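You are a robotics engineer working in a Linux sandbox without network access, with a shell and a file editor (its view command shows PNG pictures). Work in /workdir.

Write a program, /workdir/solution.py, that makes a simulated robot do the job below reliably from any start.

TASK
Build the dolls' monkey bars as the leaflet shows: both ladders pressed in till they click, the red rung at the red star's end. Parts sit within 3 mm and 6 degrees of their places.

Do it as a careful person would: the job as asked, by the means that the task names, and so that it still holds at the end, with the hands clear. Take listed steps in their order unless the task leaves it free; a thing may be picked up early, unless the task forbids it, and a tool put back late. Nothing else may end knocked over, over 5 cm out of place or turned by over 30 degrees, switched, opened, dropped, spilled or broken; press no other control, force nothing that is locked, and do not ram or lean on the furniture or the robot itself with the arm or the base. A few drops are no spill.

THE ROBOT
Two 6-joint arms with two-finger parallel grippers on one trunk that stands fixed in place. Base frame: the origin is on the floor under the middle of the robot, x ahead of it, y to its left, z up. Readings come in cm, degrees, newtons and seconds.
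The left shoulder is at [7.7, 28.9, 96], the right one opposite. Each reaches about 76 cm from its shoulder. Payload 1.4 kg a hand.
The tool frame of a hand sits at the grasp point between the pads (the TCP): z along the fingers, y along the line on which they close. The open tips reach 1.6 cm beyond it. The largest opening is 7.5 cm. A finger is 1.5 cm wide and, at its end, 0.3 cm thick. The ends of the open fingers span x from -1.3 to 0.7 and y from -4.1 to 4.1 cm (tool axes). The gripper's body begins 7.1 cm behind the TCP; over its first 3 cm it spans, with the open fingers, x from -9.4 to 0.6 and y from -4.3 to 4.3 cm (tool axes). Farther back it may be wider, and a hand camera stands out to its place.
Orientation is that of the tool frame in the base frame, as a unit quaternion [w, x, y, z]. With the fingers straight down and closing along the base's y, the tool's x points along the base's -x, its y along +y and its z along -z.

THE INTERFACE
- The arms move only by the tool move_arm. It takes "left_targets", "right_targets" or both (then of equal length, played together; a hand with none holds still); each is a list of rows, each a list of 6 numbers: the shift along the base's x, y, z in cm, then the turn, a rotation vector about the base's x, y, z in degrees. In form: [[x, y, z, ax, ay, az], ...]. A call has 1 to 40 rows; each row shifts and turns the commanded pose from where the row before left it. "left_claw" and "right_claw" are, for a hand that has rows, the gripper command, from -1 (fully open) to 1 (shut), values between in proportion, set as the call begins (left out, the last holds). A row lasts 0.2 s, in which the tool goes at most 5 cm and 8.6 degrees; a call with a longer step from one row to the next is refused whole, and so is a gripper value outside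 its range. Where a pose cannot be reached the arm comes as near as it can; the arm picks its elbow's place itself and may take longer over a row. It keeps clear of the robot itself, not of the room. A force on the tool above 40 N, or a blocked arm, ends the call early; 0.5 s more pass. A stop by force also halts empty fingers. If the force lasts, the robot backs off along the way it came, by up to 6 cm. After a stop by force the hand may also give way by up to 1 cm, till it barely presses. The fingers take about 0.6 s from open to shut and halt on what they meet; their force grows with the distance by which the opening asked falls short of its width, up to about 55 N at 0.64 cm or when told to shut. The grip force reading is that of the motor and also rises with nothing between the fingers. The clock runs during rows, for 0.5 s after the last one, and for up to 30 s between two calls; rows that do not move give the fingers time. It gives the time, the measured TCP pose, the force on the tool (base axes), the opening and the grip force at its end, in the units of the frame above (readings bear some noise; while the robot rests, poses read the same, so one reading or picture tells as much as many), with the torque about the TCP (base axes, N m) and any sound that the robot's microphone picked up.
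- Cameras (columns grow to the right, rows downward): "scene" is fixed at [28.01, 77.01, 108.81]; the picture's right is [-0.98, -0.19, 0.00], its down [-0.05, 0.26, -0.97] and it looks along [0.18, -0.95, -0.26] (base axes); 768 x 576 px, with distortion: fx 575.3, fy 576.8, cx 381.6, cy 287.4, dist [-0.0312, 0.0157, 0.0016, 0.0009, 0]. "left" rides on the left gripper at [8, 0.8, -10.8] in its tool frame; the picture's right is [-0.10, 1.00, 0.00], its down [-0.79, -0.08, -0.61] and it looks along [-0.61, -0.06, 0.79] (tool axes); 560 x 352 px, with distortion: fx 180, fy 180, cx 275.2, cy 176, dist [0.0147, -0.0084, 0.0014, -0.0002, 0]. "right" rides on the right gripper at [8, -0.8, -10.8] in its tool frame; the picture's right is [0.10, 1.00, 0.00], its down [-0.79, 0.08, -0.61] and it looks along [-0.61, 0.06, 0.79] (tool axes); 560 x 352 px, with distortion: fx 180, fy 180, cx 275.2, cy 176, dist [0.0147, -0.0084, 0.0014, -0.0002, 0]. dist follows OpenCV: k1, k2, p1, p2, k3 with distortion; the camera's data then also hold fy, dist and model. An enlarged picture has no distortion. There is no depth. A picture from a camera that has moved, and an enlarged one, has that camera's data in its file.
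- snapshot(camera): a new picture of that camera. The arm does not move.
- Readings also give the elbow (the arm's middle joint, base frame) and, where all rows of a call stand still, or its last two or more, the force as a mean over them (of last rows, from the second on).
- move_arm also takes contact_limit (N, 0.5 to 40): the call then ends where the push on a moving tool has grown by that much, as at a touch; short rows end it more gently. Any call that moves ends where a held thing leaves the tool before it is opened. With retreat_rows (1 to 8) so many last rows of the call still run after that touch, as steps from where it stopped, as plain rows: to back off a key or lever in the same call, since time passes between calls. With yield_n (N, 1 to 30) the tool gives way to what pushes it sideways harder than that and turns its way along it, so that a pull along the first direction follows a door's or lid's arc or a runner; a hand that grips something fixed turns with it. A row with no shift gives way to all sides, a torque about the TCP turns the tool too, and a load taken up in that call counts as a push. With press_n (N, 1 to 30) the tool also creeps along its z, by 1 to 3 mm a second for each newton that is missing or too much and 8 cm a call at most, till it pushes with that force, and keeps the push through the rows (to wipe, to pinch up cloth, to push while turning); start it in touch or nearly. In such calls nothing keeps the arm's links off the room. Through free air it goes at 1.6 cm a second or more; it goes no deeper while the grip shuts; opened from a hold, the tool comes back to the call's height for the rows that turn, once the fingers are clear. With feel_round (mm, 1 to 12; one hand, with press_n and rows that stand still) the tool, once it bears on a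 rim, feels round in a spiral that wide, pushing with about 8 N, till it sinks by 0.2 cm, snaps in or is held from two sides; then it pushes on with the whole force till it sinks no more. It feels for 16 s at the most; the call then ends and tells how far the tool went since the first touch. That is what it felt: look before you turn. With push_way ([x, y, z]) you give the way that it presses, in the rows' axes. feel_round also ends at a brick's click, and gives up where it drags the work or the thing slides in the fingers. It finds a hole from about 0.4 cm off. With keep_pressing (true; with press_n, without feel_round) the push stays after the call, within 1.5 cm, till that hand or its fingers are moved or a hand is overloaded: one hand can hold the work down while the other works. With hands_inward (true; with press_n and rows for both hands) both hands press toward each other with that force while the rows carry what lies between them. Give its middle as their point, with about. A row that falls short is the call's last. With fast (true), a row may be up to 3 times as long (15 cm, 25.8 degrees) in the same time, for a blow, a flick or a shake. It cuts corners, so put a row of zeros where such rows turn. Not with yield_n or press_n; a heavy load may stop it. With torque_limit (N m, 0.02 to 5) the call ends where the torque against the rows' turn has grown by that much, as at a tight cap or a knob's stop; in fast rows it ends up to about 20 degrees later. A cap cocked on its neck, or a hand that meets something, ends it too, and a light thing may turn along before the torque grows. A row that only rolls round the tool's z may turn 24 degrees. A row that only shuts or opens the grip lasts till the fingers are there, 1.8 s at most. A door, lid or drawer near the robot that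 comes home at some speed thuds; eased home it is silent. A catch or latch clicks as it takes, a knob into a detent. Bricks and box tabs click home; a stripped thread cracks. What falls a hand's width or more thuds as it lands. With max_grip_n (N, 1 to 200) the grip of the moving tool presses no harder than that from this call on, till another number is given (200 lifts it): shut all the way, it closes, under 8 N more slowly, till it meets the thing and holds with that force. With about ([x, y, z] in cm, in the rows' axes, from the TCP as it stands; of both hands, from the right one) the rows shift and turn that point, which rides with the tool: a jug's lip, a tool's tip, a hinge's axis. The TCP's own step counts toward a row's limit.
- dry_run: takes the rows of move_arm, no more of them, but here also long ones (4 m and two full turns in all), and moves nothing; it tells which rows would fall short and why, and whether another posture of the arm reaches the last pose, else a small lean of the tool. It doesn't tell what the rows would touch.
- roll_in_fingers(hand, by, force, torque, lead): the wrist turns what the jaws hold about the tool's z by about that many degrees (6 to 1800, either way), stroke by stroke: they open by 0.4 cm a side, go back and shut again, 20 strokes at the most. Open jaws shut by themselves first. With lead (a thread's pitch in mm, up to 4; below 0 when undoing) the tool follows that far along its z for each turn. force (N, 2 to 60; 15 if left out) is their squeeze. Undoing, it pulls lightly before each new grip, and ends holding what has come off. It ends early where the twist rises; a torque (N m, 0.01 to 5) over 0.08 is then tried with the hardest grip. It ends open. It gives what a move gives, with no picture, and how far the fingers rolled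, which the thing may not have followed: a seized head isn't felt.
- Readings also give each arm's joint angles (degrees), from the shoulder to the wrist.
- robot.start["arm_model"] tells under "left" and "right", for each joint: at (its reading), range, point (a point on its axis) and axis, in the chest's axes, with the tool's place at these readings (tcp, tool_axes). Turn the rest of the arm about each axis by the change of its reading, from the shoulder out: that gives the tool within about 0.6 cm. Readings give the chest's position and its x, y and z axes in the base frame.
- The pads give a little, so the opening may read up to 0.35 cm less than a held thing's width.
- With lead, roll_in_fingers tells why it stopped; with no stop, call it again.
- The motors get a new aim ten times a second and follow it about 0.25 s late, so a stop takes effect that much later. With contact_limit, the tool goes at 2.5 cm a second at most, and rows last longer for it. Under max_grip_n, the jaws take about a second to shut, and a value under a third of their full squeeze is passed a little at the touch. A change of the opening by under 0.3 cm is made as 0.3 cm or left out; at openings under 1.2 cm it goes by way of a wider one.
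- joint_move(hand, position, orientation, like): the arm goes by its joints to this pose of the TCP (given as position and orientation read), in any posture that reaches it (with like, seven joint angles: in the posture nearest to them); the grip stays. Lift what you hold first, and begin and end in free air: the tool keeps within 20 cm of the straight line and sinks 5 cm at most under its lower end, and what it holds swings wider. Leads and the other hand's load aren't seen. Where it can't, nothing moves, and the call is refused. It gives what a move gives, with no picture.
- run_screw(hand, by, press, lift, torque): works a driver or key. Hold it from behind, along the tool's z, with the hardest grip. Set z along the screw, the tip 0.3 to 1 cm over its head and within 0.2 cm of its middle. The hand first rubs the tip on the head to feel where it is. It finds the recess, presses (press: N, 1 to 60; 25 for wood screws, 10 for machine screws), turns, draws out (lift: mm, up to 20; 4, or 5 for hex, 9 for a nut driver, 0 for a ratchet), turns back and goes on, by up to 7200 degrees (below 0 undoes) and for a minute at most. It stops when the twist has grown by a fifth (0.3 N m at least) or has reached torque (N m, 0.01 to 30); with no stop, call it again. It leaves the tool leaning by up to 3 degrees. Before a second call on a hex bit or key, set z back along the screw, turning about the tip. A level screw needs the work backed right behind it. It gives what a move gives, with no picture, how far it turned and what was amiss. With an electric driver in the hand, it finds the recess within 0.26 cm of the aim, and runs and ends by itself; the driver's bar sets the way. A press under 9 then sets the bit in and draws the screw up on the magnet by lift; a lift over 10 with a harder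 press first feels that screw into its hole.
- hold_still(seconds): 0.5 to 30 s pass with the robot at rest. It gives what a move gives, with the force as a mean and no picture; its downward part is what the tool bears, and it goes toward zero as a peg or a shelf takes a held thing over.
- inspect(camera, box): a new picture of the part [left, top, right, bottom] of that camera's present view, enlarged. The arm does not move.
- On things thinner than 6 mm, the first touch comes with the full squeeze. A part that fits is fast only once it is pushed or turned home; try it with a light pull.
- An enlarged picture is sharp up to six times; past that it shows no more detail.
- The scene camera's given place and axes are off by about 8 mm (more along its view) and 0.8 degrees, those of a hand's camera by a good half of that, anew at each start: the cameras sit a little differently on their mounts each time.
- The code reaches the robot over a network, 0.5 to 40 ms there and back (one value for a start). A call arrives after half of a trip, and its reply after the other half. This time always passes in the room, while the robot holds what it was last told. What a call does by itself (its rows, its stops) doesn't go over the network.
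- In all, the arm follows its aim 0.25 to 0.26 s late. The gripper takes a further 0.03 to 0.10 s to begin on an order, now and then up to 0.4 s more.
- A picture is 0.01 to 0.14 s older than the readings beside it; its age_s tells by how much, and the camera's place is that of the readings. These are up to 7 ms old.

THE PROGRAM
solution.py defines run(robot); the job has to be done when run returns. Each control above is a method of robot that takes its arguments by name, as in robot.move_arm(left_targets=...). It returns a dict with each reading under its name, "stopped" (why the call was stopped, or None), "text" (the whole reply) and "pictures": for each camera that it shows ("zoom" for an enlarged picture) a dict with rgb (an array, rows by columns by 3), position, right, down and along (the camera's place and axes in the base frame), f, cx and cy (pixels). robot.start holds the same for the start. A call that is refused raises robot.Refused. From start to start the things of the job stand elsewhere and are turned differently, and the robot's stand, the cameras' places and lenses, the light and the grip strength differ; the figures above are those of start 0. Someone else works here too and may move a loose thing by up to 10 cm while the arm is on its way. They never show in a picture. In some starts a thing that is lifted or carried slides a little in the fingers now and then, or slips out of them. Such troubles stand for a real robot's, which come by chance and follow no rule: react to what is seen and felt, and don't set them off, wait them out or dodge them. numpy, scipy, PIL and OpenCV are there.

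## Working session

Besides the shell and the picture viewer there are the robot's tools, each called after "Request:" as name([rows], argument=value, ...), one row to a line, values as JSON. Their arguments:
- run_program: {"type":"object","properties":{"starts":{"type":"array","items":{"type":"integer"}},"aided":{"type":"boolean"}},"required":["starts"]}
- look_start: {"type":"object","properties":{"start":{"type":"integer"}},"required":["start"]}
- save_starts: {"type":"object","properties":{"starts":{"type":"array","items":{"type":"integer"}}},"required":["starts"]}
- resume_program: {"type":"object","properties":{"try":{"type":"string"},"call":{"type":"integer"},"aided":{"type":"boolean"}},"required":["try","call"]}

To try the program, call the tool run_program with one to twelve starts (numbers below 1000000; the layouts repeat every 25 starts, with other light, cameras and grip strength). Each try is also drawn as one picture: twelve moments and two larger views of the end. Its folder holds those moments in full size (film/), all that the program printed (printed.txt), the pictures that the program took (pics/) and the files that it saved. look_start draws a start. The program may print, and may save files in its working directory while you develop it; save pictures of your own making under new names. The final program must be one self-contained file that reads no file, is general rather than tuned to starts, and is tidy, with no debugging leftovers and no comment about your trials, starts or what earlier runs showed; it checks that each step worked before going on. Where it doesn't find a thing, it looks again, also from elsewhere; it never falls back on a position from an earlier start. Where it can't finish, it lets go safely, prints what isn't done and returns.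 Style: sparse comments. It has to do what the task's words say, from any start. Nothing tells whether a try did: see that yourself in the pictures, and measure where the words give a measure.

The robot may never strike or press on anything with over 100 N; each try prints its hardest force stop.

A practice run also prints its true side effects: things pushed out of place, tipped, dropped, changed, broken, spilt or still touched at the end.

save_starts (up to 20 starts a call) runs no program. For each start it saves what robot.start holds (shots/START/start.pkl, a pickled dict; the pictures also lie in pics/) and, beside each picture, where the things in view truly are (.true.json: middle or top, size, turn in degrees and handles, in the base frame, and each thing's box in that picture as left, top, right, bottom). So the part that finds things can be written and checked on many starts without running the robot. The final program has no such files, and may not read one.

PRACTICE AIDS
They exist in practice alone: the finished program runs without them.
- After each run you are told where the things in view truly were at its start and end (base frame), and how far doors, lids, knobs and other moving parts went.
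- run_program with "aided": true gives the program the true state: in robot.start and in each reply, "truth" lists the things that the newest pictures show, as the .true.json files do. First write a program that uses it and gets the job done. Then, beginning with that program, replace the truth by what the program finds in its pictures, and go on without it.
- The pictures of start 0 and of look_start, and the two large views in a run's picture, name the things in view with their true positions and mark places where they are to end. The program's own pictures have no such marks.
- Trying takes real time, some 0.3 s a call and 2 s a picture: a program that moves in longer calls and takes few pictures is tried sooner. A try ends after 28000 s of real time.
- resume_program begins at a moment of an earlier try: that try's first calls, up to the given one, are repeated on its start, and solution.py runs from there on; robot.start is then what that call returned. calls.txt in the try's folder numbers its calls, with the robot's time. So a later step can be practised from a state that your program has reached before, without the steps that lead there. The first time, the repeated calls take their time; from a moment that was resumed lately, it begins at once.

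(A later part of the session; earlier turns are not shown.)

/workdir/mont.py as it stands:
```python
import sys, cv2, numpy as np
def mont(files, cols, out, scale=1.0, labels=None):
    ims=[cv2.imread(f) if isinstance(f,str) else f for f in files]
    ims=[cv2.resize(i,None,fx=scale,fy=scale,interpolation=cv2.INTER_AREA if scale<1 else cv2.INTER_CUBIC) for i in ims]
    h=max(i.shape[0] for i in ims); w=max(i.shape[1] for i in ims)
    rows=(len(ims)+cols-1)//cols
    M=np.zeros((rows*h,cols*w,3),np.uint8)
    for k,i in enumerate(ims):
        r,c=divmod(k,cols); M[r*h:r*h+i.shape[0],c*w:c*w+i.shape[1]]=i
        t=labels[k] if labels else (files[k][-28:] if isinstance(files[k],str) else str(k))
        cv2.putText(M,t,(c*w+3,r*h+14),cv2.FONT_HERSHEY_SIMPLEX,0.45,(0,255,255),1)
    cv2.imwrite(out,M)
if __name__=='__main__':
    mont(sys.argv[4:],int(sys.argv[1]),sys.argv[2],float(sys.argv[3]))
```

View /workdir/v/a.png

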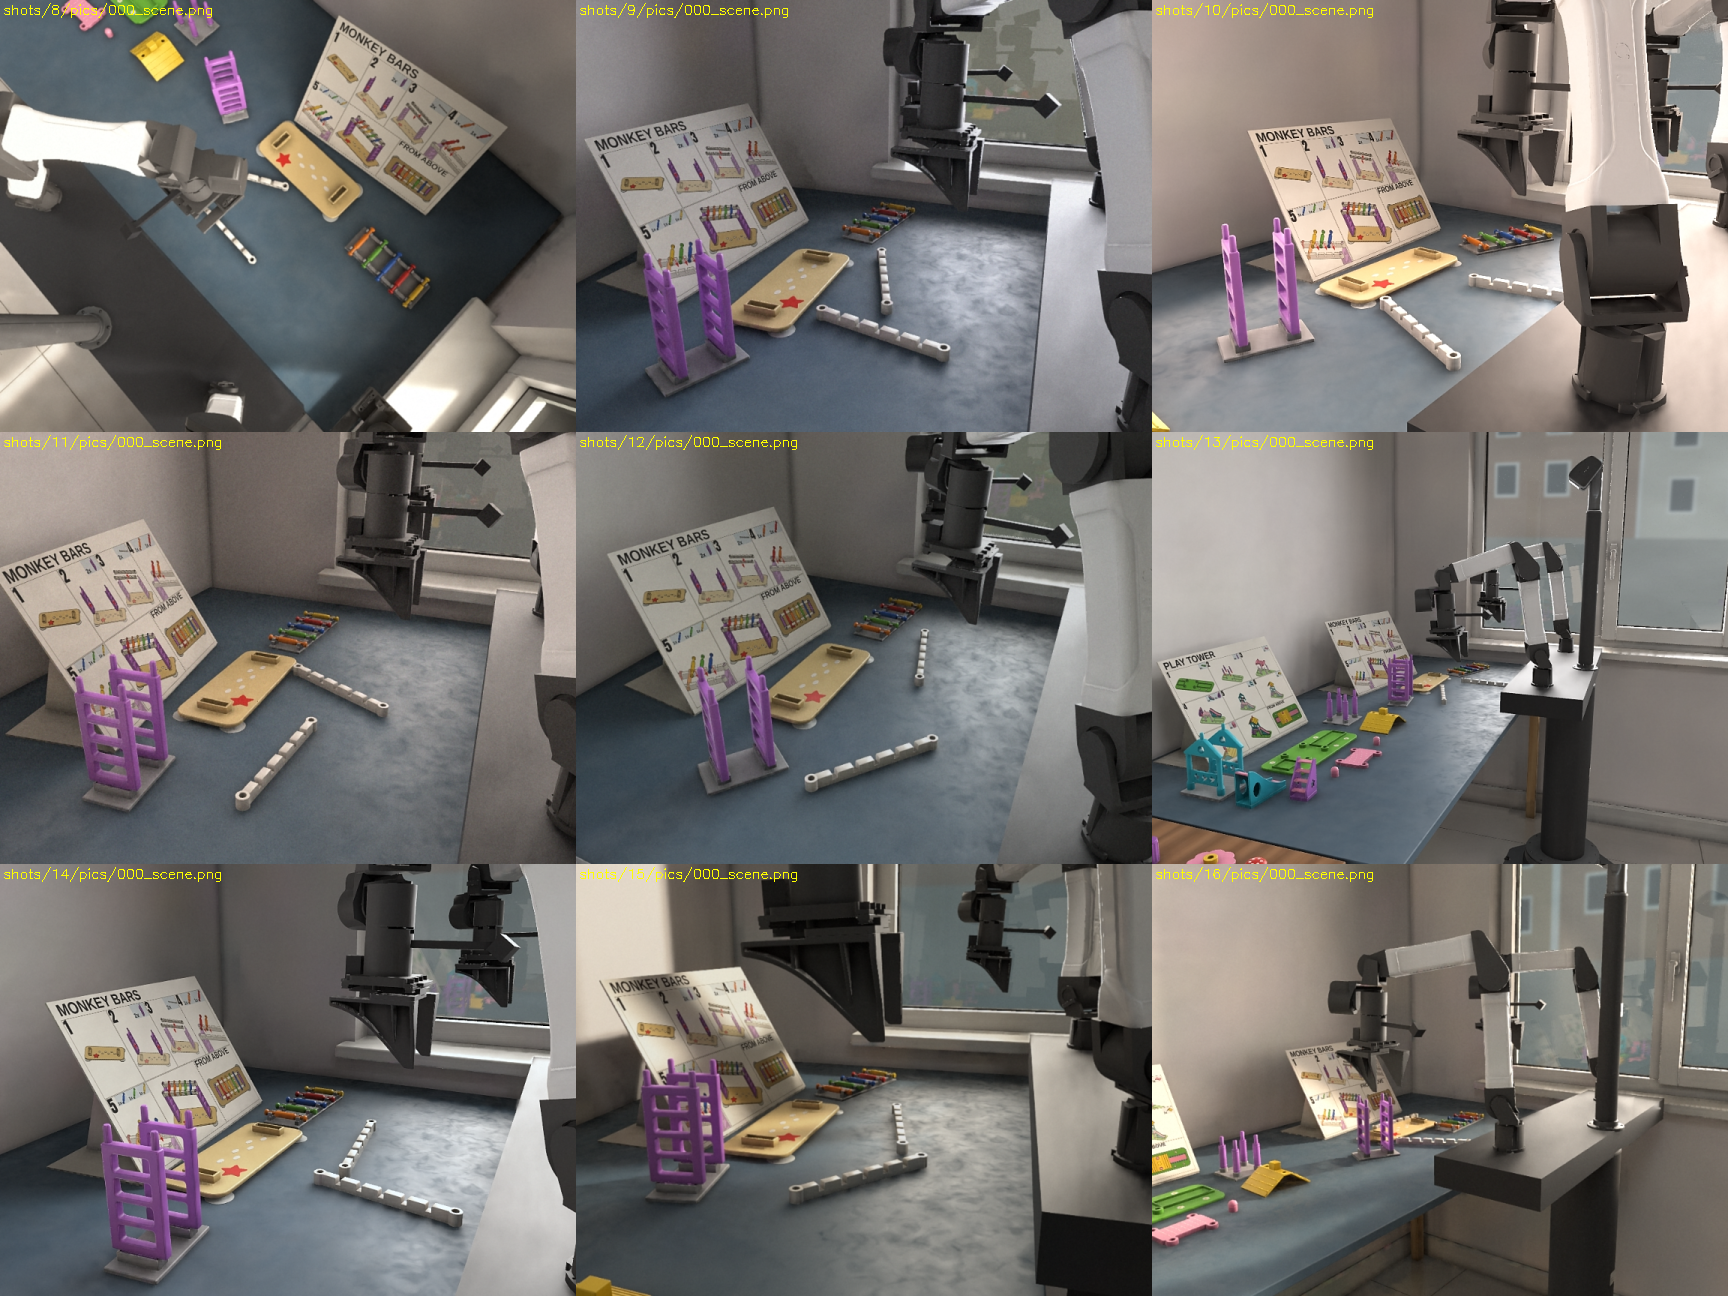

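View /workdir/v/b.png

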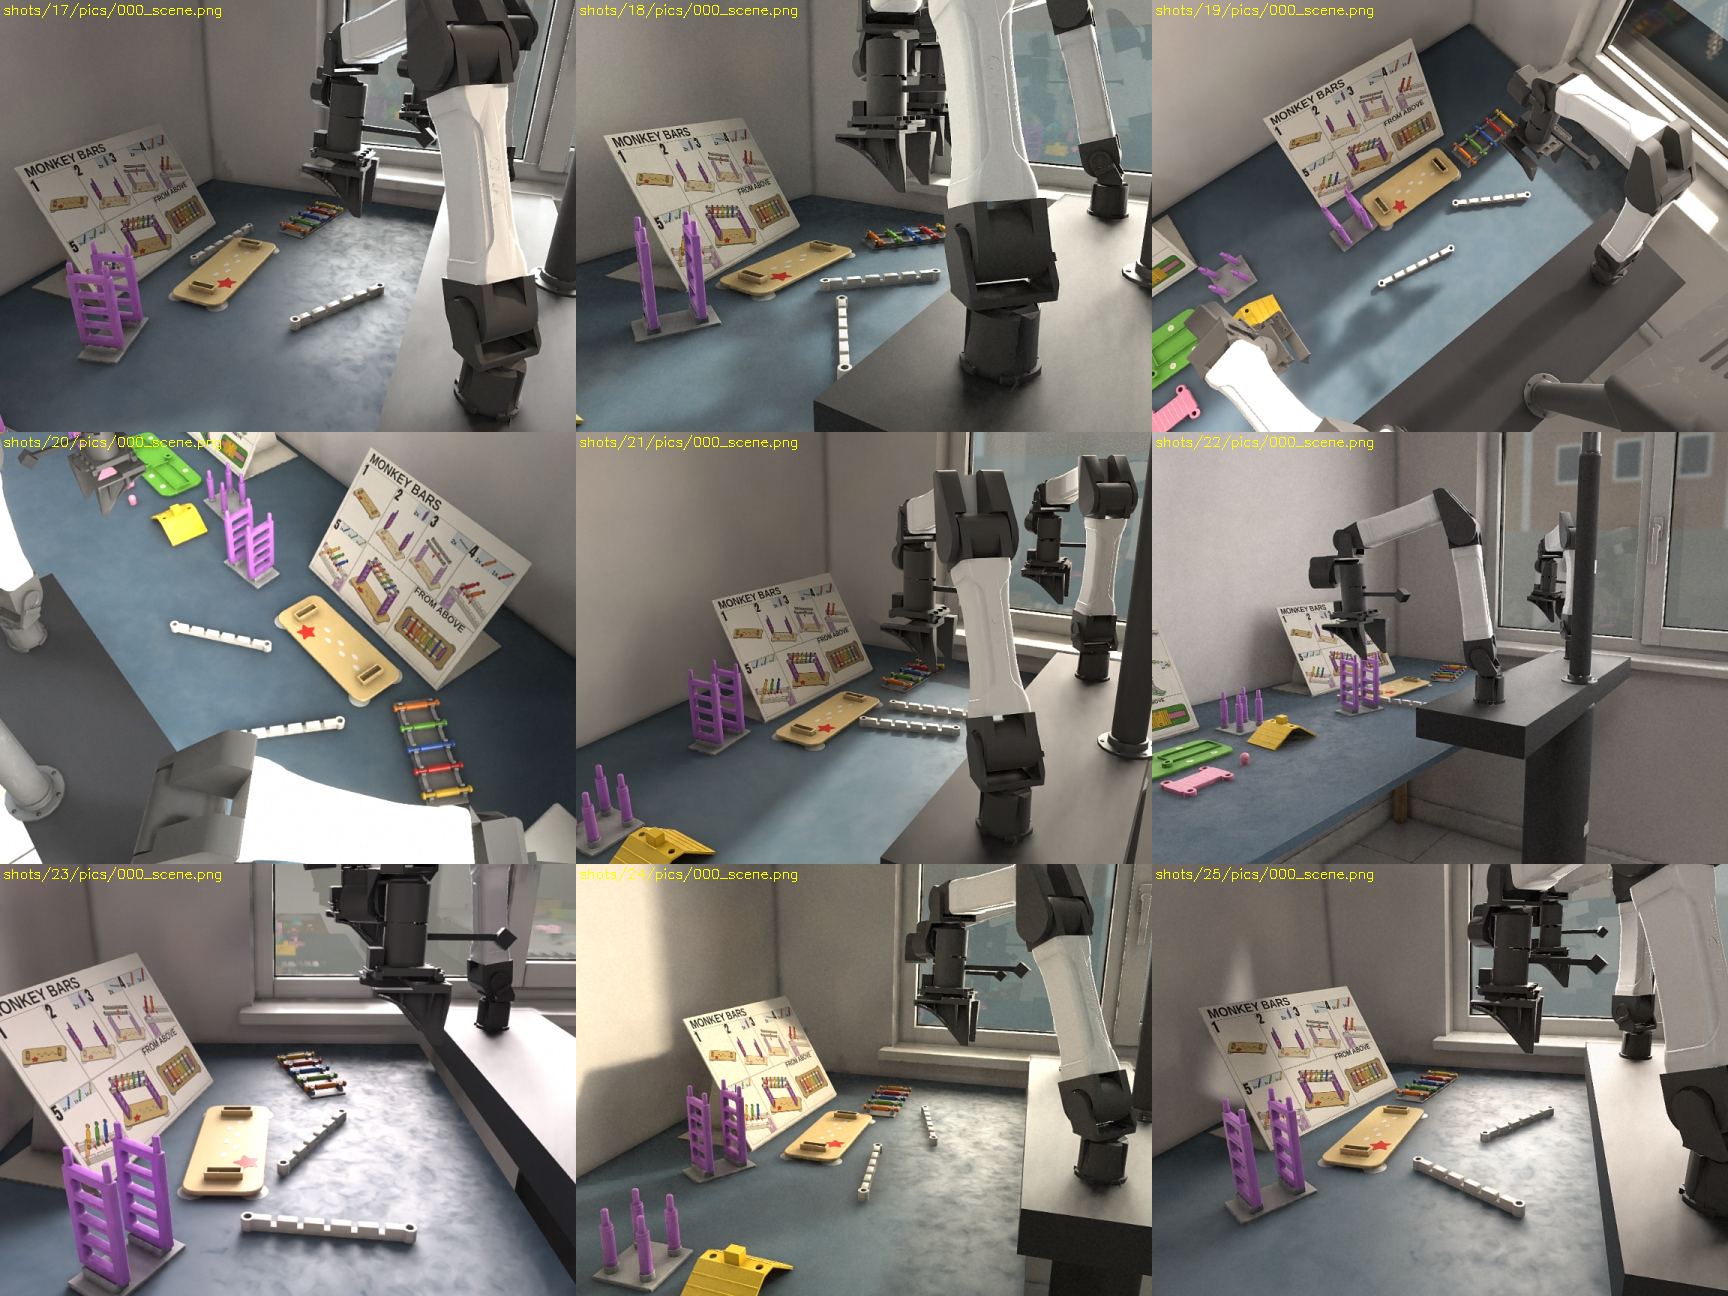

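```bash
cd /workdir; cat > solution.py <<'E'
import numpy as np, time
def run(robot):
    print(robot.start.keys())
    print(robot.start.get('truth'))
    for box in ([90,110,400,410],[100,160,260,290],[200,120,350,260],[160,270,290,400],[240,220,400,350],[260,300,440,430],[85,275,245,495],[440,250,530,330],[420,320,620,400]):
        t=time.time()
        r=robot.inspect(camera='scene',box=box)
        p=r['pictures']['zoom']
        print(box,time.time()-t,{k:(v if k!='rgb' else v.shape) for k,v in p.items()}, r.get('t'))
    print(r['text'])
    t=time.time()
    r=robot.move_arm(left_targets=[[1,0,0,0,0,0]])
    print(time.time()-t, r['pictures'].keys(), r['text'], r.get('truth'))
    t=time.time()
    r=robot.dry_run(left_targets=[[30,0,0,0,0,0]])
    print(time.time()-t, r)
    t=time.time()
    r=robot.snapshot(camera='left')
    print(time.time()-t, r['text'])
    r=robot.inspect(camera='left',box=[0,0,560,352]);p=r['pictures']['zoom']
    print({k:(v if k!='rgb' else v.shape) for k,v in p.items()})
    r=robot.inspect(camera='left',box=[180,100,380,280]);p=r['pictures']['zoom']
    print({k:(v if k!='rgb' else v.shape) for k,v in p.items()})
    r=robot.inspect(camera='left',box=[200,140,240,180]);p=r['pictures']['zoom']
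    print({k:(v if k!='rgb' else v.shape) for k,v in p.items()})
    r=robot.hold_still(seconds=0.5); print(r['text'])
    print([a for a in dir(robot) if not a.startswith('_')])
E
```

```text
(no output)
```

Request:
run_program(starts=[1], aided=true)

```text
start 1: the program ran to its end; ended at 2 s after 16 calls; force stops 0; side effects: none; picture: runs/003_start1/film.png
truly, at the start (base frame, cm): notched rail middle [51.3, 16.6, 74.9], turned 74.0 degrees; notched rail middle [38.2, -6.9, 74.9], turned 15.0 degrees; red rung middle [49.0, -31.7, 75.6], turned -77.0 degrees; orange rung middle [46.1, -18.9, 75.6], turned -77.0 degrees; yellow rung middle [50.0, -36.1, 75.6], turned -77.0 degrees; green rung middle [47.0, -23.2, 75.6], turned -77.0 degrees; blue rung middle [48.0, -27.5, 75.6], turned -77.0 degrees; end ladder middle [67.1, 29.2, 82.6], turned -114.0 degrees; end ladder middle [64.4, 23.0, 82.6], turned -114.0 degrees; rung holder middle [48.0, -27.4, 75.0], turned -77.0 degrees
truly, at the end (base frame, cm): notched rail middle [51.3, 16.6, 74.9], turned 74.0 degrees; notched rail middle [38.2, -6.9, 74.9], turned 15.0 degrees; red rung middle [49.0, -31.7, 75.6], turned -77.0 degrees; orange rung middle [46.1, -18.9, 75.6], turned -77.0 degrees; yellow rung middle [50.0, -36.1, 75.6], turned -77.0 degrees; green rung middle [47.0, -23.2, 75.6], turned -77.0 degrees; blue rung middle [48.0, -27.5, 75.6], turned -77.0 degrees; end ladder middle [67.1, 29.2, 82.6], turned -114.0 degrees; end ladder middle [64.4, 23.0, 82.6], turned -114.0 degrees; rung holder middle [48.0, -27.4, 75.0], turned -77.0 degrees
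'size': [1.2, 9.0, 1.2], 'yaw': -77.0, 'tilt': 11, 'foot_top_z': [74.9, 76.4]}, {'name': 'yellow rung', 'centre': [50.0, -36.1, 75.6], 'size': [1.2, 9.0, 1.2], 'yaw': -77.0, 'tilt': 11, 'foot_top_z': [74.9, 76.4]}, {'name': 'green rung', 'centre': [47.0, -23.2, 75.6], 'size': [1.2, 9.0, 1.2], 'yaw': -77.0, 'tilt': 11, 'foot_top_z': [74.9, 76.4]}, {'name': 'blue rung', 'centre': [48.0, -27.5, 75.6], 'size': [1.2, 9.0, 1.2], 'yaw': -77.0, 'tilt': 11, 'foot_top_z': [74.9, 76.4]}, {'name': 'end ladder', 'centre': [67.1, 29.2, 82.6], 'size': [1.2, 7.3, 15.9], 'yaw': -114.0, 'tilt': 0, 'foot_top_z': [74.7, 90.6]}, {'name': 'end ladder', 'centre': [64.4, 23.0, 82.6], 'size': [1.2, 7.3, 15.9], 'yaw': -114.0, 'tilt': 0, 'foot_top_z': [74.7, 90.6]}, {'name': 'rung holder', 'centre': [48.0, -27.4, 75.0], 'size': [21.5, 7.5, 2.0], 'yaw': -77.0, 'tilt': 0, 'foot_top_z': [74.0, 76.0]}], 'pictures': {}}
0.3976433277130127 taken
{'position': array([ 19.6 ,   5.48, 107.03]), 'right': array([ 0.0978,  0.9952, -0.0026]), 'down': array([ 0.7786, -0.0749,  0.623 ]), 'along': array([ 0.6199, -0.0629, -0.7822]), 'f': 164.2, 'cx': 271.7, 'cy': 177.3, 'age_s': 0.034, 'rgb': (350, 560, 3)}
{'position': array([ 19.6 ,   5.48, 107.03]), 'right': array([ 0.0978,  0.9952, -0.0026]), 'down': array([ 0.7785, -0.0749,  0.6231]), 'along': array([ 0.6199, -0.0629, -0.7822]), 'f': 351.3, 'cx': 270.6, 'cy': 148.2, 'age_s': 0.02, 'rgb': (350, 560, 3)}
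{'position': array([ 19.6 ,   5.48, 107.03]), 'right': array([ 0.0978,  0.9952, -0.0026]), 'down': array([ 0.7785, -0.0749,  0.6231]), 'along': array([ 0.62  , -0.0629, -0.7821]), 'f': 1575.6, 'cx': 762.0, 'cy': 315.0, 'age_s': 0.04, 'rgb': (350, 560, 3)}
t: 2.0
left_position: [27.77, 4.83, 96.41]
left_orientation: [0.007, 0.0, 1.0, -0.002]
left_wrist_force: [-2.3, 2.4, -1.5]
left_mean force: [-2.37, 1.88, -1.09]
left_wrist_torque: [-0.01, -0.02, 0.03]
left_gripper_width: 7.5
left_grip_force: 0.0
left_joint angles: [44.1, 19.5, 0.0, 85.2, 74.6, 90.3, 44.0]
left_elbow: [13.83, 22.49, 120.9]
right_position: [23.15, -49.44, 99.16]
right_orientation: [-0.001, 0.002, 1.0, -0.005]
right_wrist_force: [0.0, 1.1, -0.6]
right_mean force: [0.04, 0.19, 0.07]
right_wrist_torque: [0.01, -0.04, -0.01]
right_gripper_width: 7.5
right_grip_force: 0.2
right_joint angles: [-41.7, 3.7, 0.0, 98.2, 77.8, 90.6, -41.5]
right_elbow: [8.79, -32.5, 122.3]
chest position: [0.01, -0.0, 96.0]
chest axes: [[1.0, 0.0, 0.0], [0.0, 1.0, 0.0], [0.0, 0.0, 1.0]]
['Refused', 'start']
```

```bash
cd /workdir; ls -R runs/003_start1 | head -70; cut -c1-420 runs/003_start1/printed.txt | head -70; cat runs/003_start1/calls.txt | cut -c1-200; python3 mont.py 2 v/a.png 1 $(ls runs/003_start1/pics/*zoom*.png | head -5 | tail -4); python3 mont.py 2 v/b.png 1 $(ls runs/003_start1/pics/*zoom*.png | head -9 | tail -4)
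```

```text
runs/003_start1:
calls.txt
film
film.png
pics
printed.txt
solution.py

runs/003_start1/film:
00_0s.png
01_0s.png
02_0s.png
03_0s.png
04_0s.png
05_0s.png
06_2s.png
07_2s.png
08_2s.png
09_2s.png
10_2s.png
11_2s.png

runs/003_start1/pics:
000_left.json
000_left.png
000_right.json
000_right.png
000_scene.json
000_scene.png
001_zoom.json
001_zoom.png
002_zoom.json
002_zoom.png
003_zoom.json
003_zoom.png
004_zoom.json
004_zoom.png
005_zoom.json
005_zoom.png
006_zoom.json
006_zoom.png
007_zoom.json
007_zoom.png
008_zoom.json
008_zoom.png
009_zoom.json
009_zoom.png
012_left.json
012_left.png
013_zoom.json
013_zoom.png
014_zoom.json
014_zoom.png
015_zoom.json
015_zoom.png
dict_keys(['stopped', 'text', 't', 'left_position', 'left_orientation', 'left_wrist_force', 'left_wrist_torque', 'left_gripper_width', 'left_grip_force', 'left_joint angles', 'left_elbow', 'right_position', 'right_orientation', 'right_wrist_force', 'right_wrist_torque', 'right_gripper_width', 'right_grip_force', 'right_joint angles', 'right_elbow', 'chest position', 'chest axes', 'truth', 'pictures', 'arm_model'])
[{'name': 'notched rail', 'centre': [51.3, 16.6, 74.9], 'size': [22.2, 1.8, 1.8], 'yaw': 74.0, 'tilt': 0, 'foot_top_z': [74.0, 75.8]}, {'name': 'notched rail', 'centre': [38.2, -6.9, 74.9], 'size': [22.2, 1.8, 1.8], 'yaw': 15.0, 'tilt': 0, 'foot_top_z': [74.0, 75.8]}, {'name': 'red rung', 'centre': [49.0, -31.7, 75.6], 'size': [1.2, 9.0, 1.2], 'yaw': -77.0, 'tilt': 11, 'foot_top_z': [74.9, 76.4]}, {'name': 'orange ru
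[90, 110, 400, 410] 0.7462315559387207 {'position': array([ 21.6 ,  75.55, 115.38]), 'right': array([-0.9245, -0.3811,  0.    ]), 'down': array([-0.1293,  0.3137, -0.9407]), 'along': array([ 0.3585, -0.8697, -0.3393]), 'f': 1405.4, 'cx': 647.3, 'cy': 341.2, 'age_s': 0.077, 'rgb': (576, 768, 3)} None
[100, 160, 260, 290] 0.5728073120117188 {'position': array([ 21.6 ,  75.55, 115.38]), 'right': array([-0.9245, -0.3811,  0.    ]), 'down': array([-0.1293,  0.3137, -0.9407]), 'along': array([ 0.3585, -0.8697, -0.3393]), 'f': 3241.7, 'cx': 1277.7, 'cy': 564.7, 'age_s': 0.097, 'rgb': (576, 768, 3)} None
[200, 120, 350, 260] 0.562274694442749 {'position': array([ 21.6 ,  75.55, 115.38]), 'right': array([-0.9245, -0.3811,  0.    ]), 'down': array([-0.1293,  0.3137, -0.9407]), 'along': array([ 0.3585, -0.8697, -0.3393]), 'f': 3011.7, 'cx': 822.6, 'cy': 687.7, 'age_s': 0.117, 'rgb': (576, 768, 3)} None
[160, 270, 290, 400] 0.5517873764038086 {'position': array([ 21.6 ,  75.55, 115.38]), 'right': array([-0.9245, -0.3811,  0.    ]), 'down': array([-0.1293,  0.3137, -0.9407]), 'along': array([ 0.3585, -0.8697, -0.3393]), 'f': 3255.9, 'cx': 1079.7, 'cy': 77.3, 'age_s': 0.07, 'rgb': (576, 768, 3)} None
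[240, 220, 400, 350] 0.5790550708770752 {'position': array([ 21.6 ,  75.55, 115.38]), 'right': array([-0.9245, -0.3811,  0.    ]), 'down': array([-0.1293,  0.3137, -0.9407]), 'along': array([ 0.3585, -0.8697, -0.3393]), 'f': 3260.0, 'cx': 657.7, 'cy': 298.9, 'age_s': 0.1, 'rgb': (576, 768, 3)} None
[260, 300, 440, 430] 0.5994861125946045 {'position': array([ 21.6 ,  75.55, 115.38]), 'right': array([-0.9245, -0.3811,  0.    ]), 'down': array([-0.1293,  0.3137, -0.9407]), 'along': array([ 0.3585, -0.8697, -0.3393]), 'f': 3131.0, 'cx': 518.9, 'cy': -42.1, 'age_s': 0.054, 'rgb': (576, 768, 3)} None
[85, 275, 245, 495] 0.5680077075958252 {'position': array([ 21.6 ,  75.55, 115.38]), 'right': array([-0.9245, -0.3811,  0.    ]), 'down': array([-0.1293,  0.3137, -0.9407]), 'along': array([ 0.3585, -0.8697, -0.3393]), 'f': 1917.8, 'cx': 952.1, 'cy': 32.9, 'age_s': 0.074, 'rgb': (576, 768, 3)} None
[440, 250, 530, 330] 0.5588345527648926 {'position': array([ 21.6 ,  75.55, 115.38]), 'right': array([-0.9245, -0.3811,  0.    ]), 'down': array([-0.1293,  0.3137, -0.9407]), 'along': array([ 0.3585, -0.8697, -0.3393]), 'f': 5296.7, 'cx': -361.5, 'cy': 269.7, 'age_s': 0.104, 'rgb': (576, 768, 3)} None
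[420, 320, 620, 400] 0.5734760761260986 {'position': array([ 21.6 ,  75.55, 115.38]), 'right': array([-0.9245, -0.3811,  0.    ]), 'down': array([-0.1293,  0.3137, -0.9407]), 'along': array([ 0.3585, -0.8697, -0.3393]), 'f': 2814.6, 'cx': -147.2, 'cy': 10.5, 'age_s': 0.057, 'rgb': (576, 768, 3)} None
3.83 times; it has an f, cx and cy of its own
0.3419504165649414 dict_keys([]) t: 0.9
left_position: [27.77, 4.83, 96.41]
left_orientation: [0.006, 0.001, 1.0, -0.002]
left_wrist_force: [-3.9, 2.6, -1.7]
left_wrist_torque: [-0.01, 0.0, 0.03]
left_gripper_width: 7.5
left_grip_force: 0.0
left_joint angles: [44.1, 19.5, 0.0, 85.2, 74.6, 90.3, 44.0]
left_elbow: [13.83, 22.49, 120.9]
right_position: [23.14, -49.44, 99.16]
right_orientation: [-0.001, 0.002, 1.0, -0.005]
right_wrist_force: [-0.7, -0.2, 0.1]
right_wrist_torque: [-0.03, 0.01, -0.03]
right_gripper_width: 7.5
right_grip_force: 0.1
right_joint angles: [-41.7, 3.7, 0.0, 98.2, 77.8, 90.6, -41.5]
right_elbow: [8.79, -32.5, 122.3]
left joints allow a turn about the tool's z of: [170.0, -70.0]
chest position: [0.01, -0.0, 96.0]
chest axes: [[1.0, 0.0, 0.0], [0.0, 1.0, 0.0], [0.0, 0.0, 1.0]] [{'name': 'notched rail', 'centre': [51.3, 16.6, 74.9], 'size': [22.2, 1.8, 1.8], 'yaw': 74.0, 'tilt': 0, 'foot_top_z': [74.0, 75.8]}, {'name': 'notched rail', 'centre': [38.2, -6.9, 74.9], 'size': [22.2, 1.8, 1.8], 'yaw': 15.0, 'tilt': 0, 'foot_top_z': [74.0, 75.8]}, {'name': 'red rung', 'centre': [49.0, -31.7, 75.6], 'size': [1.2, 9.0, 1.2], 'yaw': -77
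0.07465267181396484 {'stopped': None, 'text': 'left hand would fall short: row 1 (row 1: joint 4 at its end (1 is at the shoulder); short by 18.6 cm and 0.0 degrees; no clear posture reaches the last pose from here)', 'left hand would fall short': 'row 1 (row 1: joint 4 at its end (1 is at the shoulder); short by 18.6 cm and 0.0 degrees; no clear posture reaches the last pose from here)', 'truth': [{'name': 'notched 
0.3976433277130127 taken
{'position': array([ 19.6 ,   5.48, 107.03]), 'right': array([ 0.0978,  0.9952, -0.0026]), 'down': array([ 0.7786, -0.0749,  0.623 ]), 'along': array([ 0.6199, -0.0629, -0.7822]), 'f': 164.2, 'cx': 271.7, 'cy': 177.3, 'age_s': 0.034, 'rgb': (350, 560, 3)}
{'position': array([ 19.6 ,   5.48, 107.03]), 'right': array([ 0.0978,  0.9952, -0.0026]), 'down': array([ 0.7785, -0.0749,  0.6231]), 'along': array([ 0.6199, -0.0629, -0.7822]), 'f': 351.3, 'cx': 270.6, 'cy': 148.2, 'age_s': 0.02, 'rgb': (350, 560, 3)}
{'position': array([ 19.6 ,   5.48, 107.03]), 'right': array([ 0.0978,  0.9952, -0.0026]), 'down': array([ 0.7785, -0.0749,  0.6231]), 'along': array([ 0.62  , -0.0629, -0.7821]), 'f': 1575.6, 'cx': 762.0, 'cy': 315.0, 'age_s': 0.04, 'rgb': (350, 560, 3)}
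t: 2.0
left_position: [27.77, 4.83, 96.41]
left_orientation: [0.007, 0.0, 1.0, -0.002]
left_wrist_force: [-2.3, 2.4, -1.5]
left_mean force: [-2.37, 1.88, -1.09]
left_wrist_torque: [-0.01, -0.02, 0.03]
left_gripper_width: 7.5
left_grip_force: 0.0
left_joint angles: [44.1, 19.5, 0.0, 85.2, 74.6, 90.3, 44.0]
left_elbow: [13.83, 22.49, 120.9]
right_position: [23.15, -49.44, 99.16]
right_orientation: [-0.001, 0.002, 1.0, -0.005]
right_wrist_force: [0.0, 1.1, -0.6]
right_mean force: [0.04, 0.19, 0.07]
right_wrist_torque: [0.01, -0.04, -0.01]
right_gripper_width: 7.5
right_grip_force: 0.2
right_joint angles: [-41.7, 3.7, 0.0, 98.2, 77.8, 90.6, -41.5]
right_elbow: [8.79, -32.5, 122.3]
chest position: [0.01, -0.0, 96.0]
chest axes: [[1.0, 0.0, 0.0], [0.0, 1.0, 0.0], [0.0, 0.0, 1.0]]
['Refused', 'start']
1 0.0 s inspect
2 0.1 s inspect
3 0.1 s inspect
4 0.1 s inspect
5 0.1 s inspect
6 0.1 s inspect
7 0.2 s inspect
8 0.2 s inspect
9 0.2 s inspect
10 0.9 s move_arm
11 0.9 s dry_run
12 1.0 s snapshot
13 1.0 s inspect
14 1.0 s inspect
15 1.0 s inspect
16 2.0 s hold_still
```

View /workdir/v/a.png

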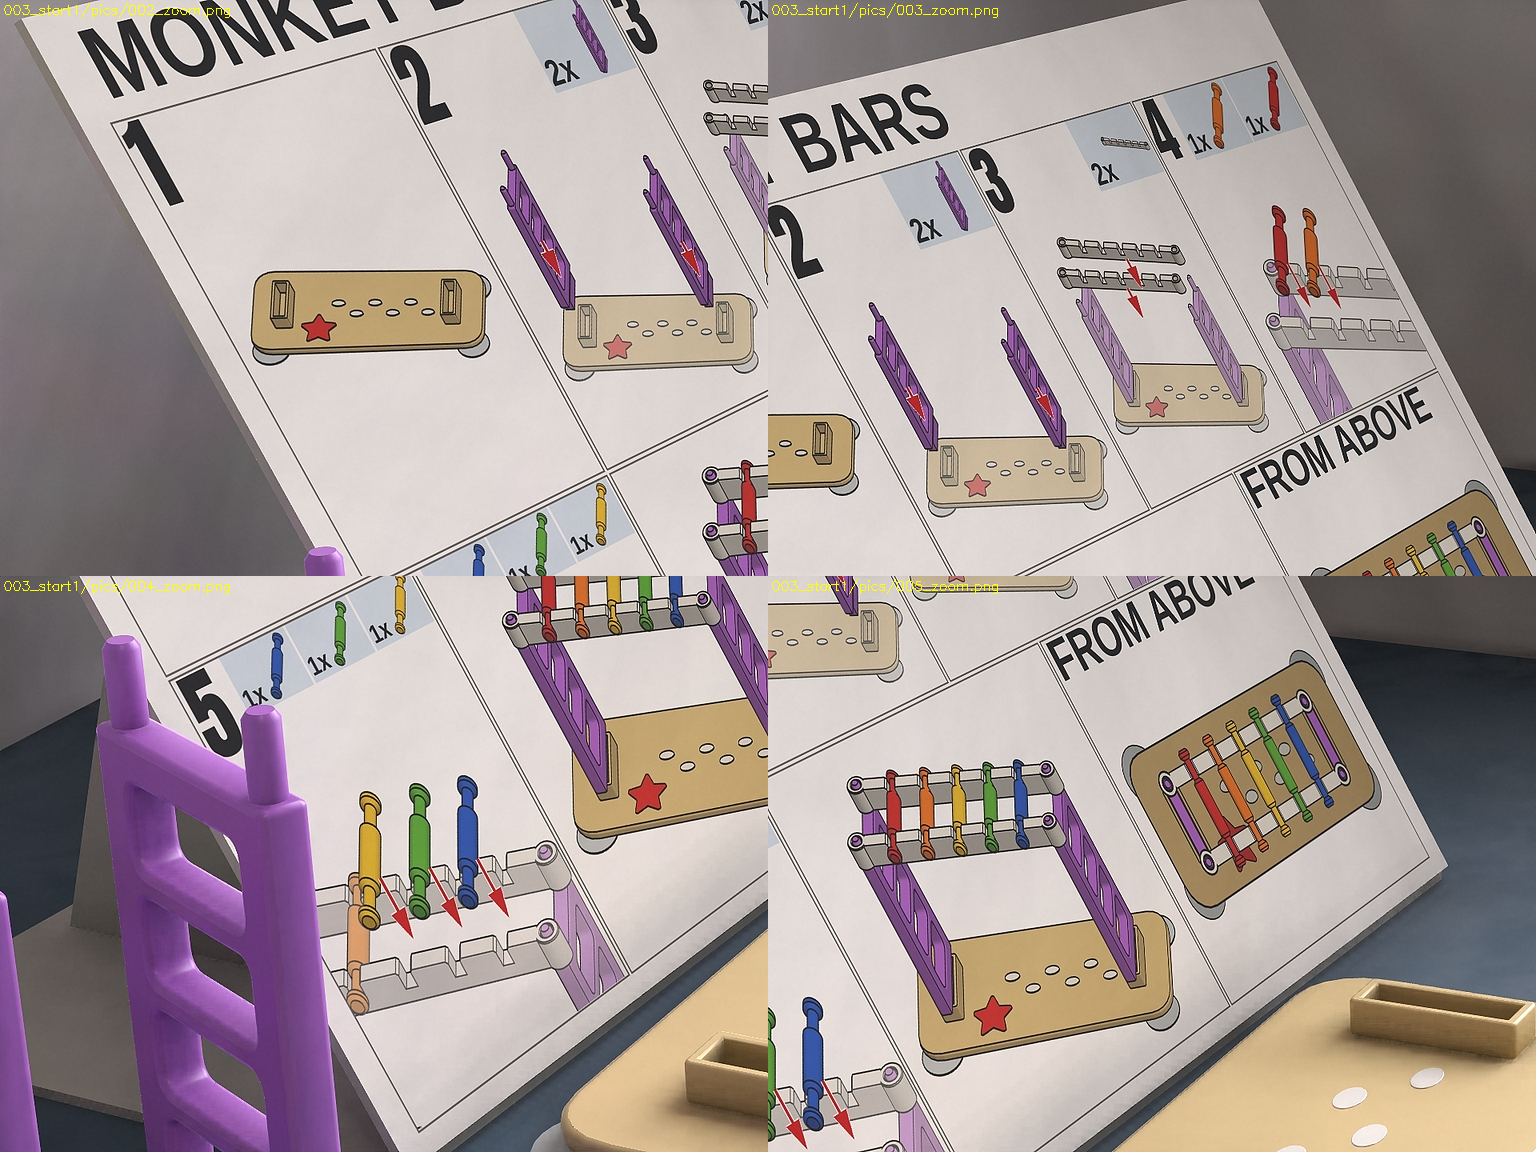

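View /workdir/v/b.png

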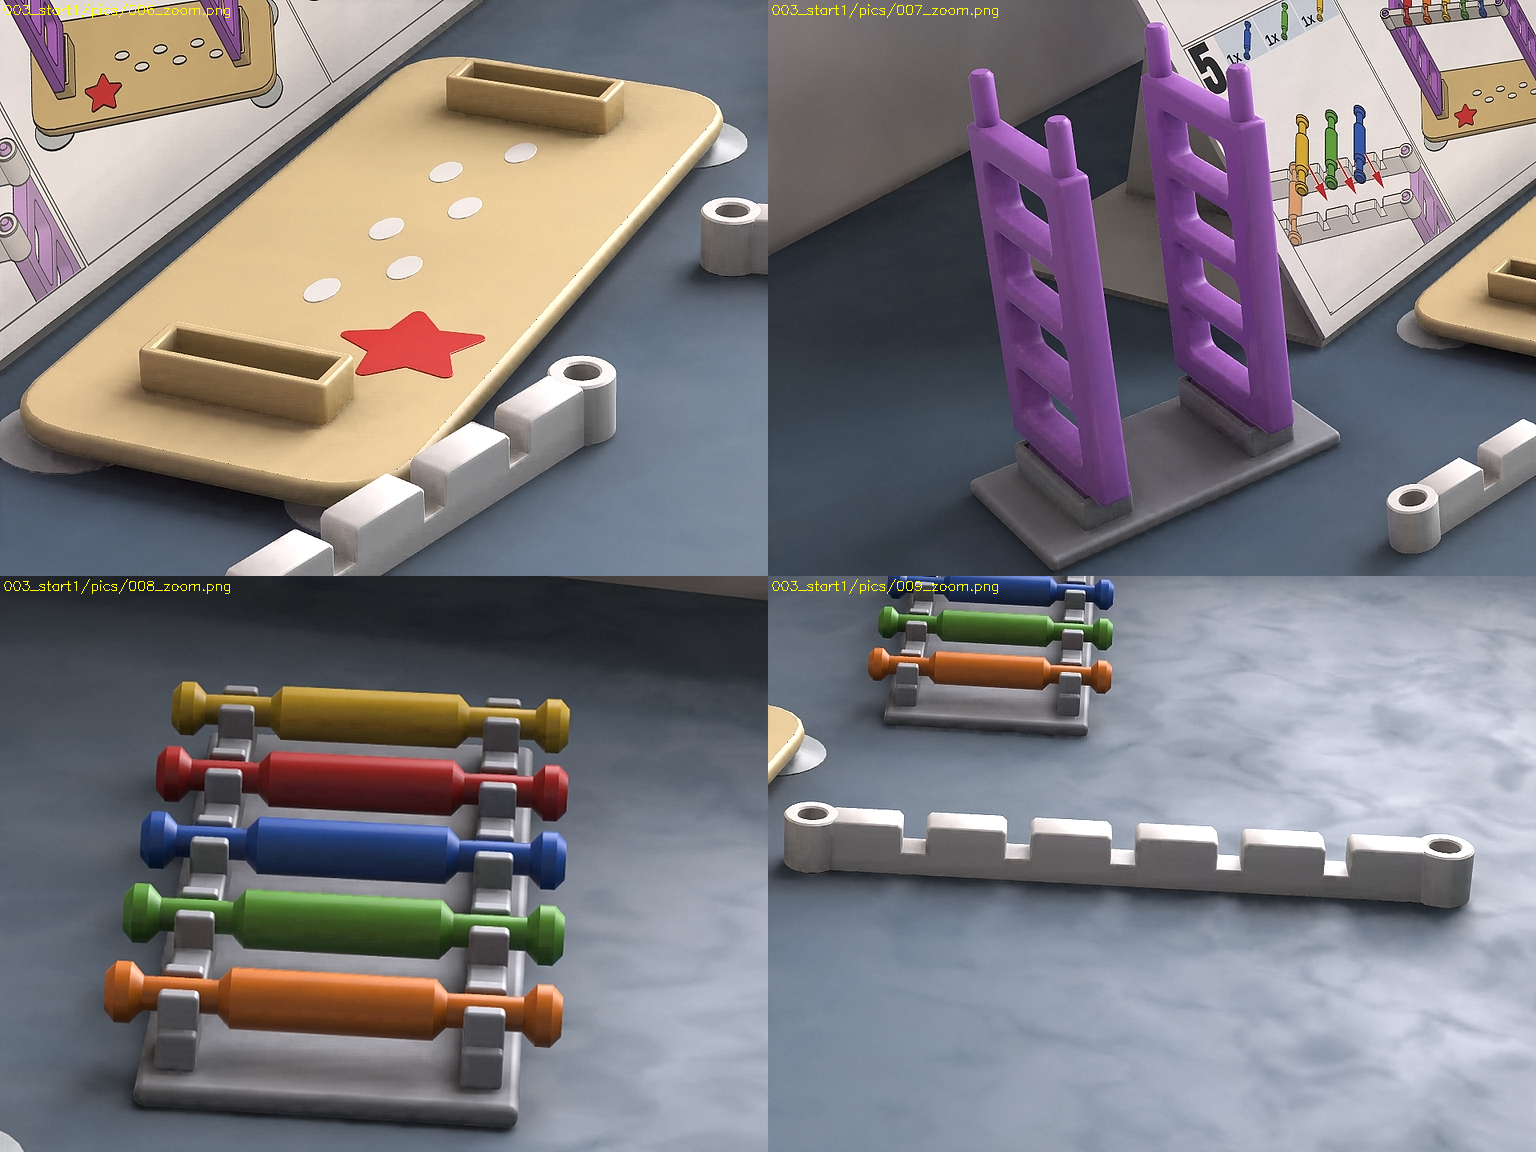

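View /workdir/runs/003_start1/film.png

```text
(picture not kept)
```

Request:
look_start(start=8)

```text
t: 0.0
left_position: [27.34, -0.57, 99.02]
left_orientation: [0.004, 0.002, 1.0, -0.001]
left_wrist_force: [0.0, -0.3, -0.3]
left_wrist_torque: [-0.02, 0.03, -0.01]
left_gripper_width: 7.49
left_grip_force: 0.2
left_joint angles: [50.0, 29.3, 0.0, 65.3, 85.1, 90.2, 49.8]
left_elbow: [15.6, 18.61, 119.0]
right_position: [19.33, -52.36, 96.22]
right_orientation: [-0.002, 0.002, 1.0, -0.006]
right_wrist_force: [0.2, 0.0, -0.5]
right_wrist_torque: [0.01, 0.01, 0.01]
right_gripper_width: 7.49
right_grip_force: 0.1
right_joint angles: [-51.3, 2.7, 0.0, 105.9, 71.0, 90.6, -51.1]
right_elbow: [8.02, -32.5, 122.4]
chest position: [-0.01, 0.0, 96.0]
chest axes: [[1.0, 0.0, 0.0], [0.0, 1.0, 0.0], [0.0, 0.0, 1.0]]
pictures: runs/004_start8/pics/000_scene.png, runs/004_start8/pics/000_right.png, runs/004_start8/pics/000_left.png
```

View /workdir/runs/004_start8/pics/000_scene.png

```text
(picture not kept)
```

```bash
cd /workdir; python3 - <<'E'
import json
for s in range(40):
    for c in ['scene','left','right']:
        d=json.load(open(f'shots/{s}/pics/000_{c}.json'))
        if c=='scene': print(s,d['position'],d['along'],d['f'],end=' | ')
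        else: print(d['f'],d['cx'],d['cy'],d['dist'][:2],end=' | ')
    print()
E
```

```text
0 [28.01, 77.01, 108.81] [0.1818, -0.9484, -0.2598] 575.3 | 180.0 275.2 176.0 [0.0147, -0.0084] | 180.0 275.2 176.0 [0.0147, -0.0084] | 
1 [21.6, 75.55, 115.38] [0.3585, -0.8697, -0.3393] 735.0 | 180.0 275.2 176.0 [0.0147, -0.0084] | 180.0 275.2 176.0 [0.0147, -0.0084] | 
2 [10.5, 79.92, 111.05] [0.4132, -0.8741, -0.2553] 741.7 | 180.0 275.2 176.0 [0.0147, -0.0084] | 180.0 275.2 176.0 [0.0147, -0.0084] | 
3 [22.38, 74.65, 115.41] [0.2082, -0.9102, -0.3581] 703.8 | 180.0 275.2 176.0 [0.0147, -0.0084] | 180.0 275.2 176.0 [0.0147, -0.0084] | 
4 [22.78, 76.45, 111.9] [0.3387, -0.8844, -0.3211] 659.6 | 180.0 275.2 176.0 [0.0147, -0.0084] | 180.0 275.2 176.0 [0.0147, -0.0084] | 
5 [3.98, 67.94, 114.68] [0.5469, -0.7734, -0.3206] 741.7 | 180.0 275.2 176.0 [0.0147, -0.0084] | 180.0 275.2 176.0 [0.0147, -0.0084] | 
6 [4.1, 110.72, 130.37] [0.4041, -0.8468, -0.3458] 741.7 | 180.0 275.2 176.0 [0.0147, -0.0084] | 180.0 275.2 176.0 [0.0147, -0.0084] | 
7 [0.63, 99.56, 124.92] [0.4118, -0.8584, -0.3061] 741.7 | 180.0 275.2 176.0 [0.0147, -0.0084] | 180.0 275.2 176.0 [0.0147, -0.0084] | 
8 [26.16, -28.23, 178.33] [0.1696, 0.1724, -0.9703] 566.2 | 180.0 275.2 176.0 [0.0147, -0.0084] | 180.0 275.2 176.0 [0.0147, -0.0084] | 
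9 [17.34, 70.81, 117.79] [0.3224, -0.8796, -0.3497] 685.1 | 180.0 275.2 176.0 [0.0147, -0.0084] | 180.0 275.2 176.0 [0.0147, -0.0084] | 
10 [-5.22, 68.34, 108.86] [0.5694, -0.784, -0.2471] 686.6 | 180.0 275.2 176.0 [0.0147, -0.0084] | 180.0 275.2 176.0 [0.0147, -0.0084] | 
11 [18.13, 74.1, 118.17] [0.3423, -0.8541, -0.3915] 690.8 | 180.0 275.2 176.0 [0.0147, -0.0084] | 180.0 275.2 176.0 [0.0147, -0.0084] | 
12 [14.36, 72.32, 124.57] [0.3787, -0.8009, -0.4638] 675.6 | 180.0 275.2 176.0 [0.0147, -0.0084] | 180.0 275.2 176.0 [0.0147, -0.0084] | 
13 [-20.07, 199.13, 127.74] [0.333, -0.9245, -0.1857] 741.7 | 180.0 275.2 176.0 [0.0147, -0.0084] | 180.0 275.2 176.0 [0.0147, -0.0084] | 
14 [11.08, 71.17, 111.33] [0.4366, -0.8604, -0.263] 741.7 | 180.0 275.2 176.0 [0.0147, -0.0084] | 180.0 275.2 176.0 [0.0147, -0.0084] | 
15 [19.44, 84.85, 105.84] [0.261, -0.9364, -0.2348] 741.7 | 180.0 275.2 176.0 [0.0147, -0.0084] | 180.0 275.2 176.0 [0.0147, -0.0084] | 
16 [-49.52, 132.55, 120.62] [0.575, -0.7989, -0.1764] 741.7 | 180.0 275.2 176.0 [0.0147, -0.0084] | 180.0 275.2 176.0 [0.0147, -0.0084] | 
17 [11.3, 72.84, 122.91] [0.3552, -0.8452, -0.3993] 590.5 | 180.0 275.2 176.0 [0.0147, -0.0084] | 180.0 275.2 176.0 [0.0147, -0.0084] | 
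18 [-5.13, 70.2, 109.43] [0.5316, -0.8018, -0.2731] 679.3 | 180.0 275.2 176.0 [0.0147, -0.0084] | 180.0 275.2 176.0 [0.0147, -0.0084] | 
19 [12.43, 15.81, 180.87] [0.2882, -0.2363, -0.928] 551.5 | 180.0 275.2 176.0 [0.0147, -0.0084] | 180.0 275.2 176.0 [0.0147, -0.0084] | 
20 [4.84, -49.69, 166.15] [0.3741, 0.4842, -0.7909] 741.7 | 180.0 275.2 176.0 [0.0147, -0.0084] | 180.0 275.2 176.0 [0.0147, -0.0084] | 
21 [-9.28, 90.18, 127.89] [0.4934, -0.8131, -0.3088] 741.7 | 180.0 275.2 176.0 [0.0147, -0.0084] | 180.0 275.2 176.0 [0.0147, -0.0084] | 
22 [-45.63, 136.38, 116.84] [0.5087, -0.8483, -0.1468] 741.7 | 180.0 275.2 176.0 [0.0147, -0.0084] | 180.0 275.2 176.0 [0.0147, -0.0084] | 
23 [47.65, 77.44, 118.32] [0.0129, -0.923, -0.3845] 725.5 | 180.0 275.2 176.0 [0.0147, -0.0084] | 180.0 275.2 176.0 [0.0147, -0.0084] | 
24 [17.24, 107.55, 118.85] [0.2935, -0.917, -0.27] 741.7 | 180.0 275.2 176.0 [0.0147, -0.0084] | 180.0 275.2 176.0 [0.0147, -0.0084] | 
25 [23.03, 75.51, 111.95] [0.2499, -0.9196, -0.3032] 588.6 | 180.0 275.2 176.0 [0.0147, -0.0084] | 180.0 275.2 176.0 [0.0147, -0.0084] | 
26 [26.66, 73.3, 117.44] [0.3134, -0.8693, -0.3823] 705.2 | 180.0 275.2 176.0 [0.0147, -0.0084] | 180.0 275.2 176.0 [0.0147, -0.0084] | 
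27 [20.6, -18.31, 183.73] [0.2256, 0.1882, -0.9559] 684.2 | 180.0 275.2 176.0 [0.0147, -0.0084] | 180.0 275.2 176.0 [0.0147, -0.0084] | 
28 [0.96, 100.18, 134.9] [0.4056, -0.8154, -0.4131] 741.7 | 180.0 275.2 176.0 [0.0147, -0.0084] | 180.0 275.2 176.0 [0.0147, -0.0084] | 
29 [18.06, 102.99, 143.57] [0.2807, -0.8325, -0.4777] 741.7 | 180.0 275.2 176.0 [0.0147, -0.0084] | 180.0 275.2 176.0 [0.0147, -0.0084] | 
30 [-111.29, 223.48, 144.59] [0.5604, -0.8051, -0.1942] 741.7 | 180.0 275.2 176.0 [0.0147, -0.0084] | 180.0 275.2 176.0 [0.0147, -0.0084] | 
31 [19.41, 81.16, 118.91] [0.3344, -0.8665, -0.3705] 741.7 | 180.0 275.2 176.0 [0.0147, -0.0084] | 180.0 275.2 176.0 [0.0147, -0.0084] | 
32 [22.98, 70.17, 124.46] [0.2712, -0.863, -0.4264] 693.8 | 180.0 275.2 176.0 [0.0147, -0.0084] | 180.0 275.2 176.0 [0.0147, -0.0084] | 
33 [8.08, 69.73, 113.06] [0.4619, -0.8411, -0.2813] 741.7 | 180.0 275.2 176.0 [0.0147, -0.0084] | 180.0 275.2 176.0 [0.0147, -0.0084] | 
34 [32.2, 73.93, 117.31] [0.1166, -0.9313, -0.345] 680.3 | 180.0 275.2 176.0 [0.0147, -0.0084] | 180.0 275.2 176.0 [0.0147, -0.0084] | 
35 [-6.93, 104.8, 121.61] [0.4675, -0.8397, -0.2762] 741.7 | 180.0 275.2 176.0 [0.0147, -0.0084] | 180.0 275.2 176.0 [0.0147, -0.0084] | 
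36 [11.54, 70.73, 123.41] [0.4271, -0.7873, -0.4446] 696.5 | 180.0 275.2 176.0 [0.0147, -0.0084] | 180.0 275.2 176.0 [0.0147, -0.0084] | 
37 [33.49, 73.81, 122.67] [0.069, -0.8877, -0.4553] 651.6 | 180.0 275.2 176.0 [0.0147, -0.0084] | 180.0 275.2 176.0 [0.0147, -0.0084] | 
38 [27.53, 71.11, 125.59] [0.252, -0.8395, -0.4815] 698.7 | 180.0 275.2 176.0 [0.0147, -0.0084] | 180.0 275.2 176.0 [0.0147, -0.0084] | 
39 [-22.3, 93.2, 120.49] [0.5365, -0.809, -0.24] 741.7 | 180.0 275.2 176.0 [0.0147, -0.0084] | 180.0 275.2 176.0 [0.0147, -0.0084] | 
```

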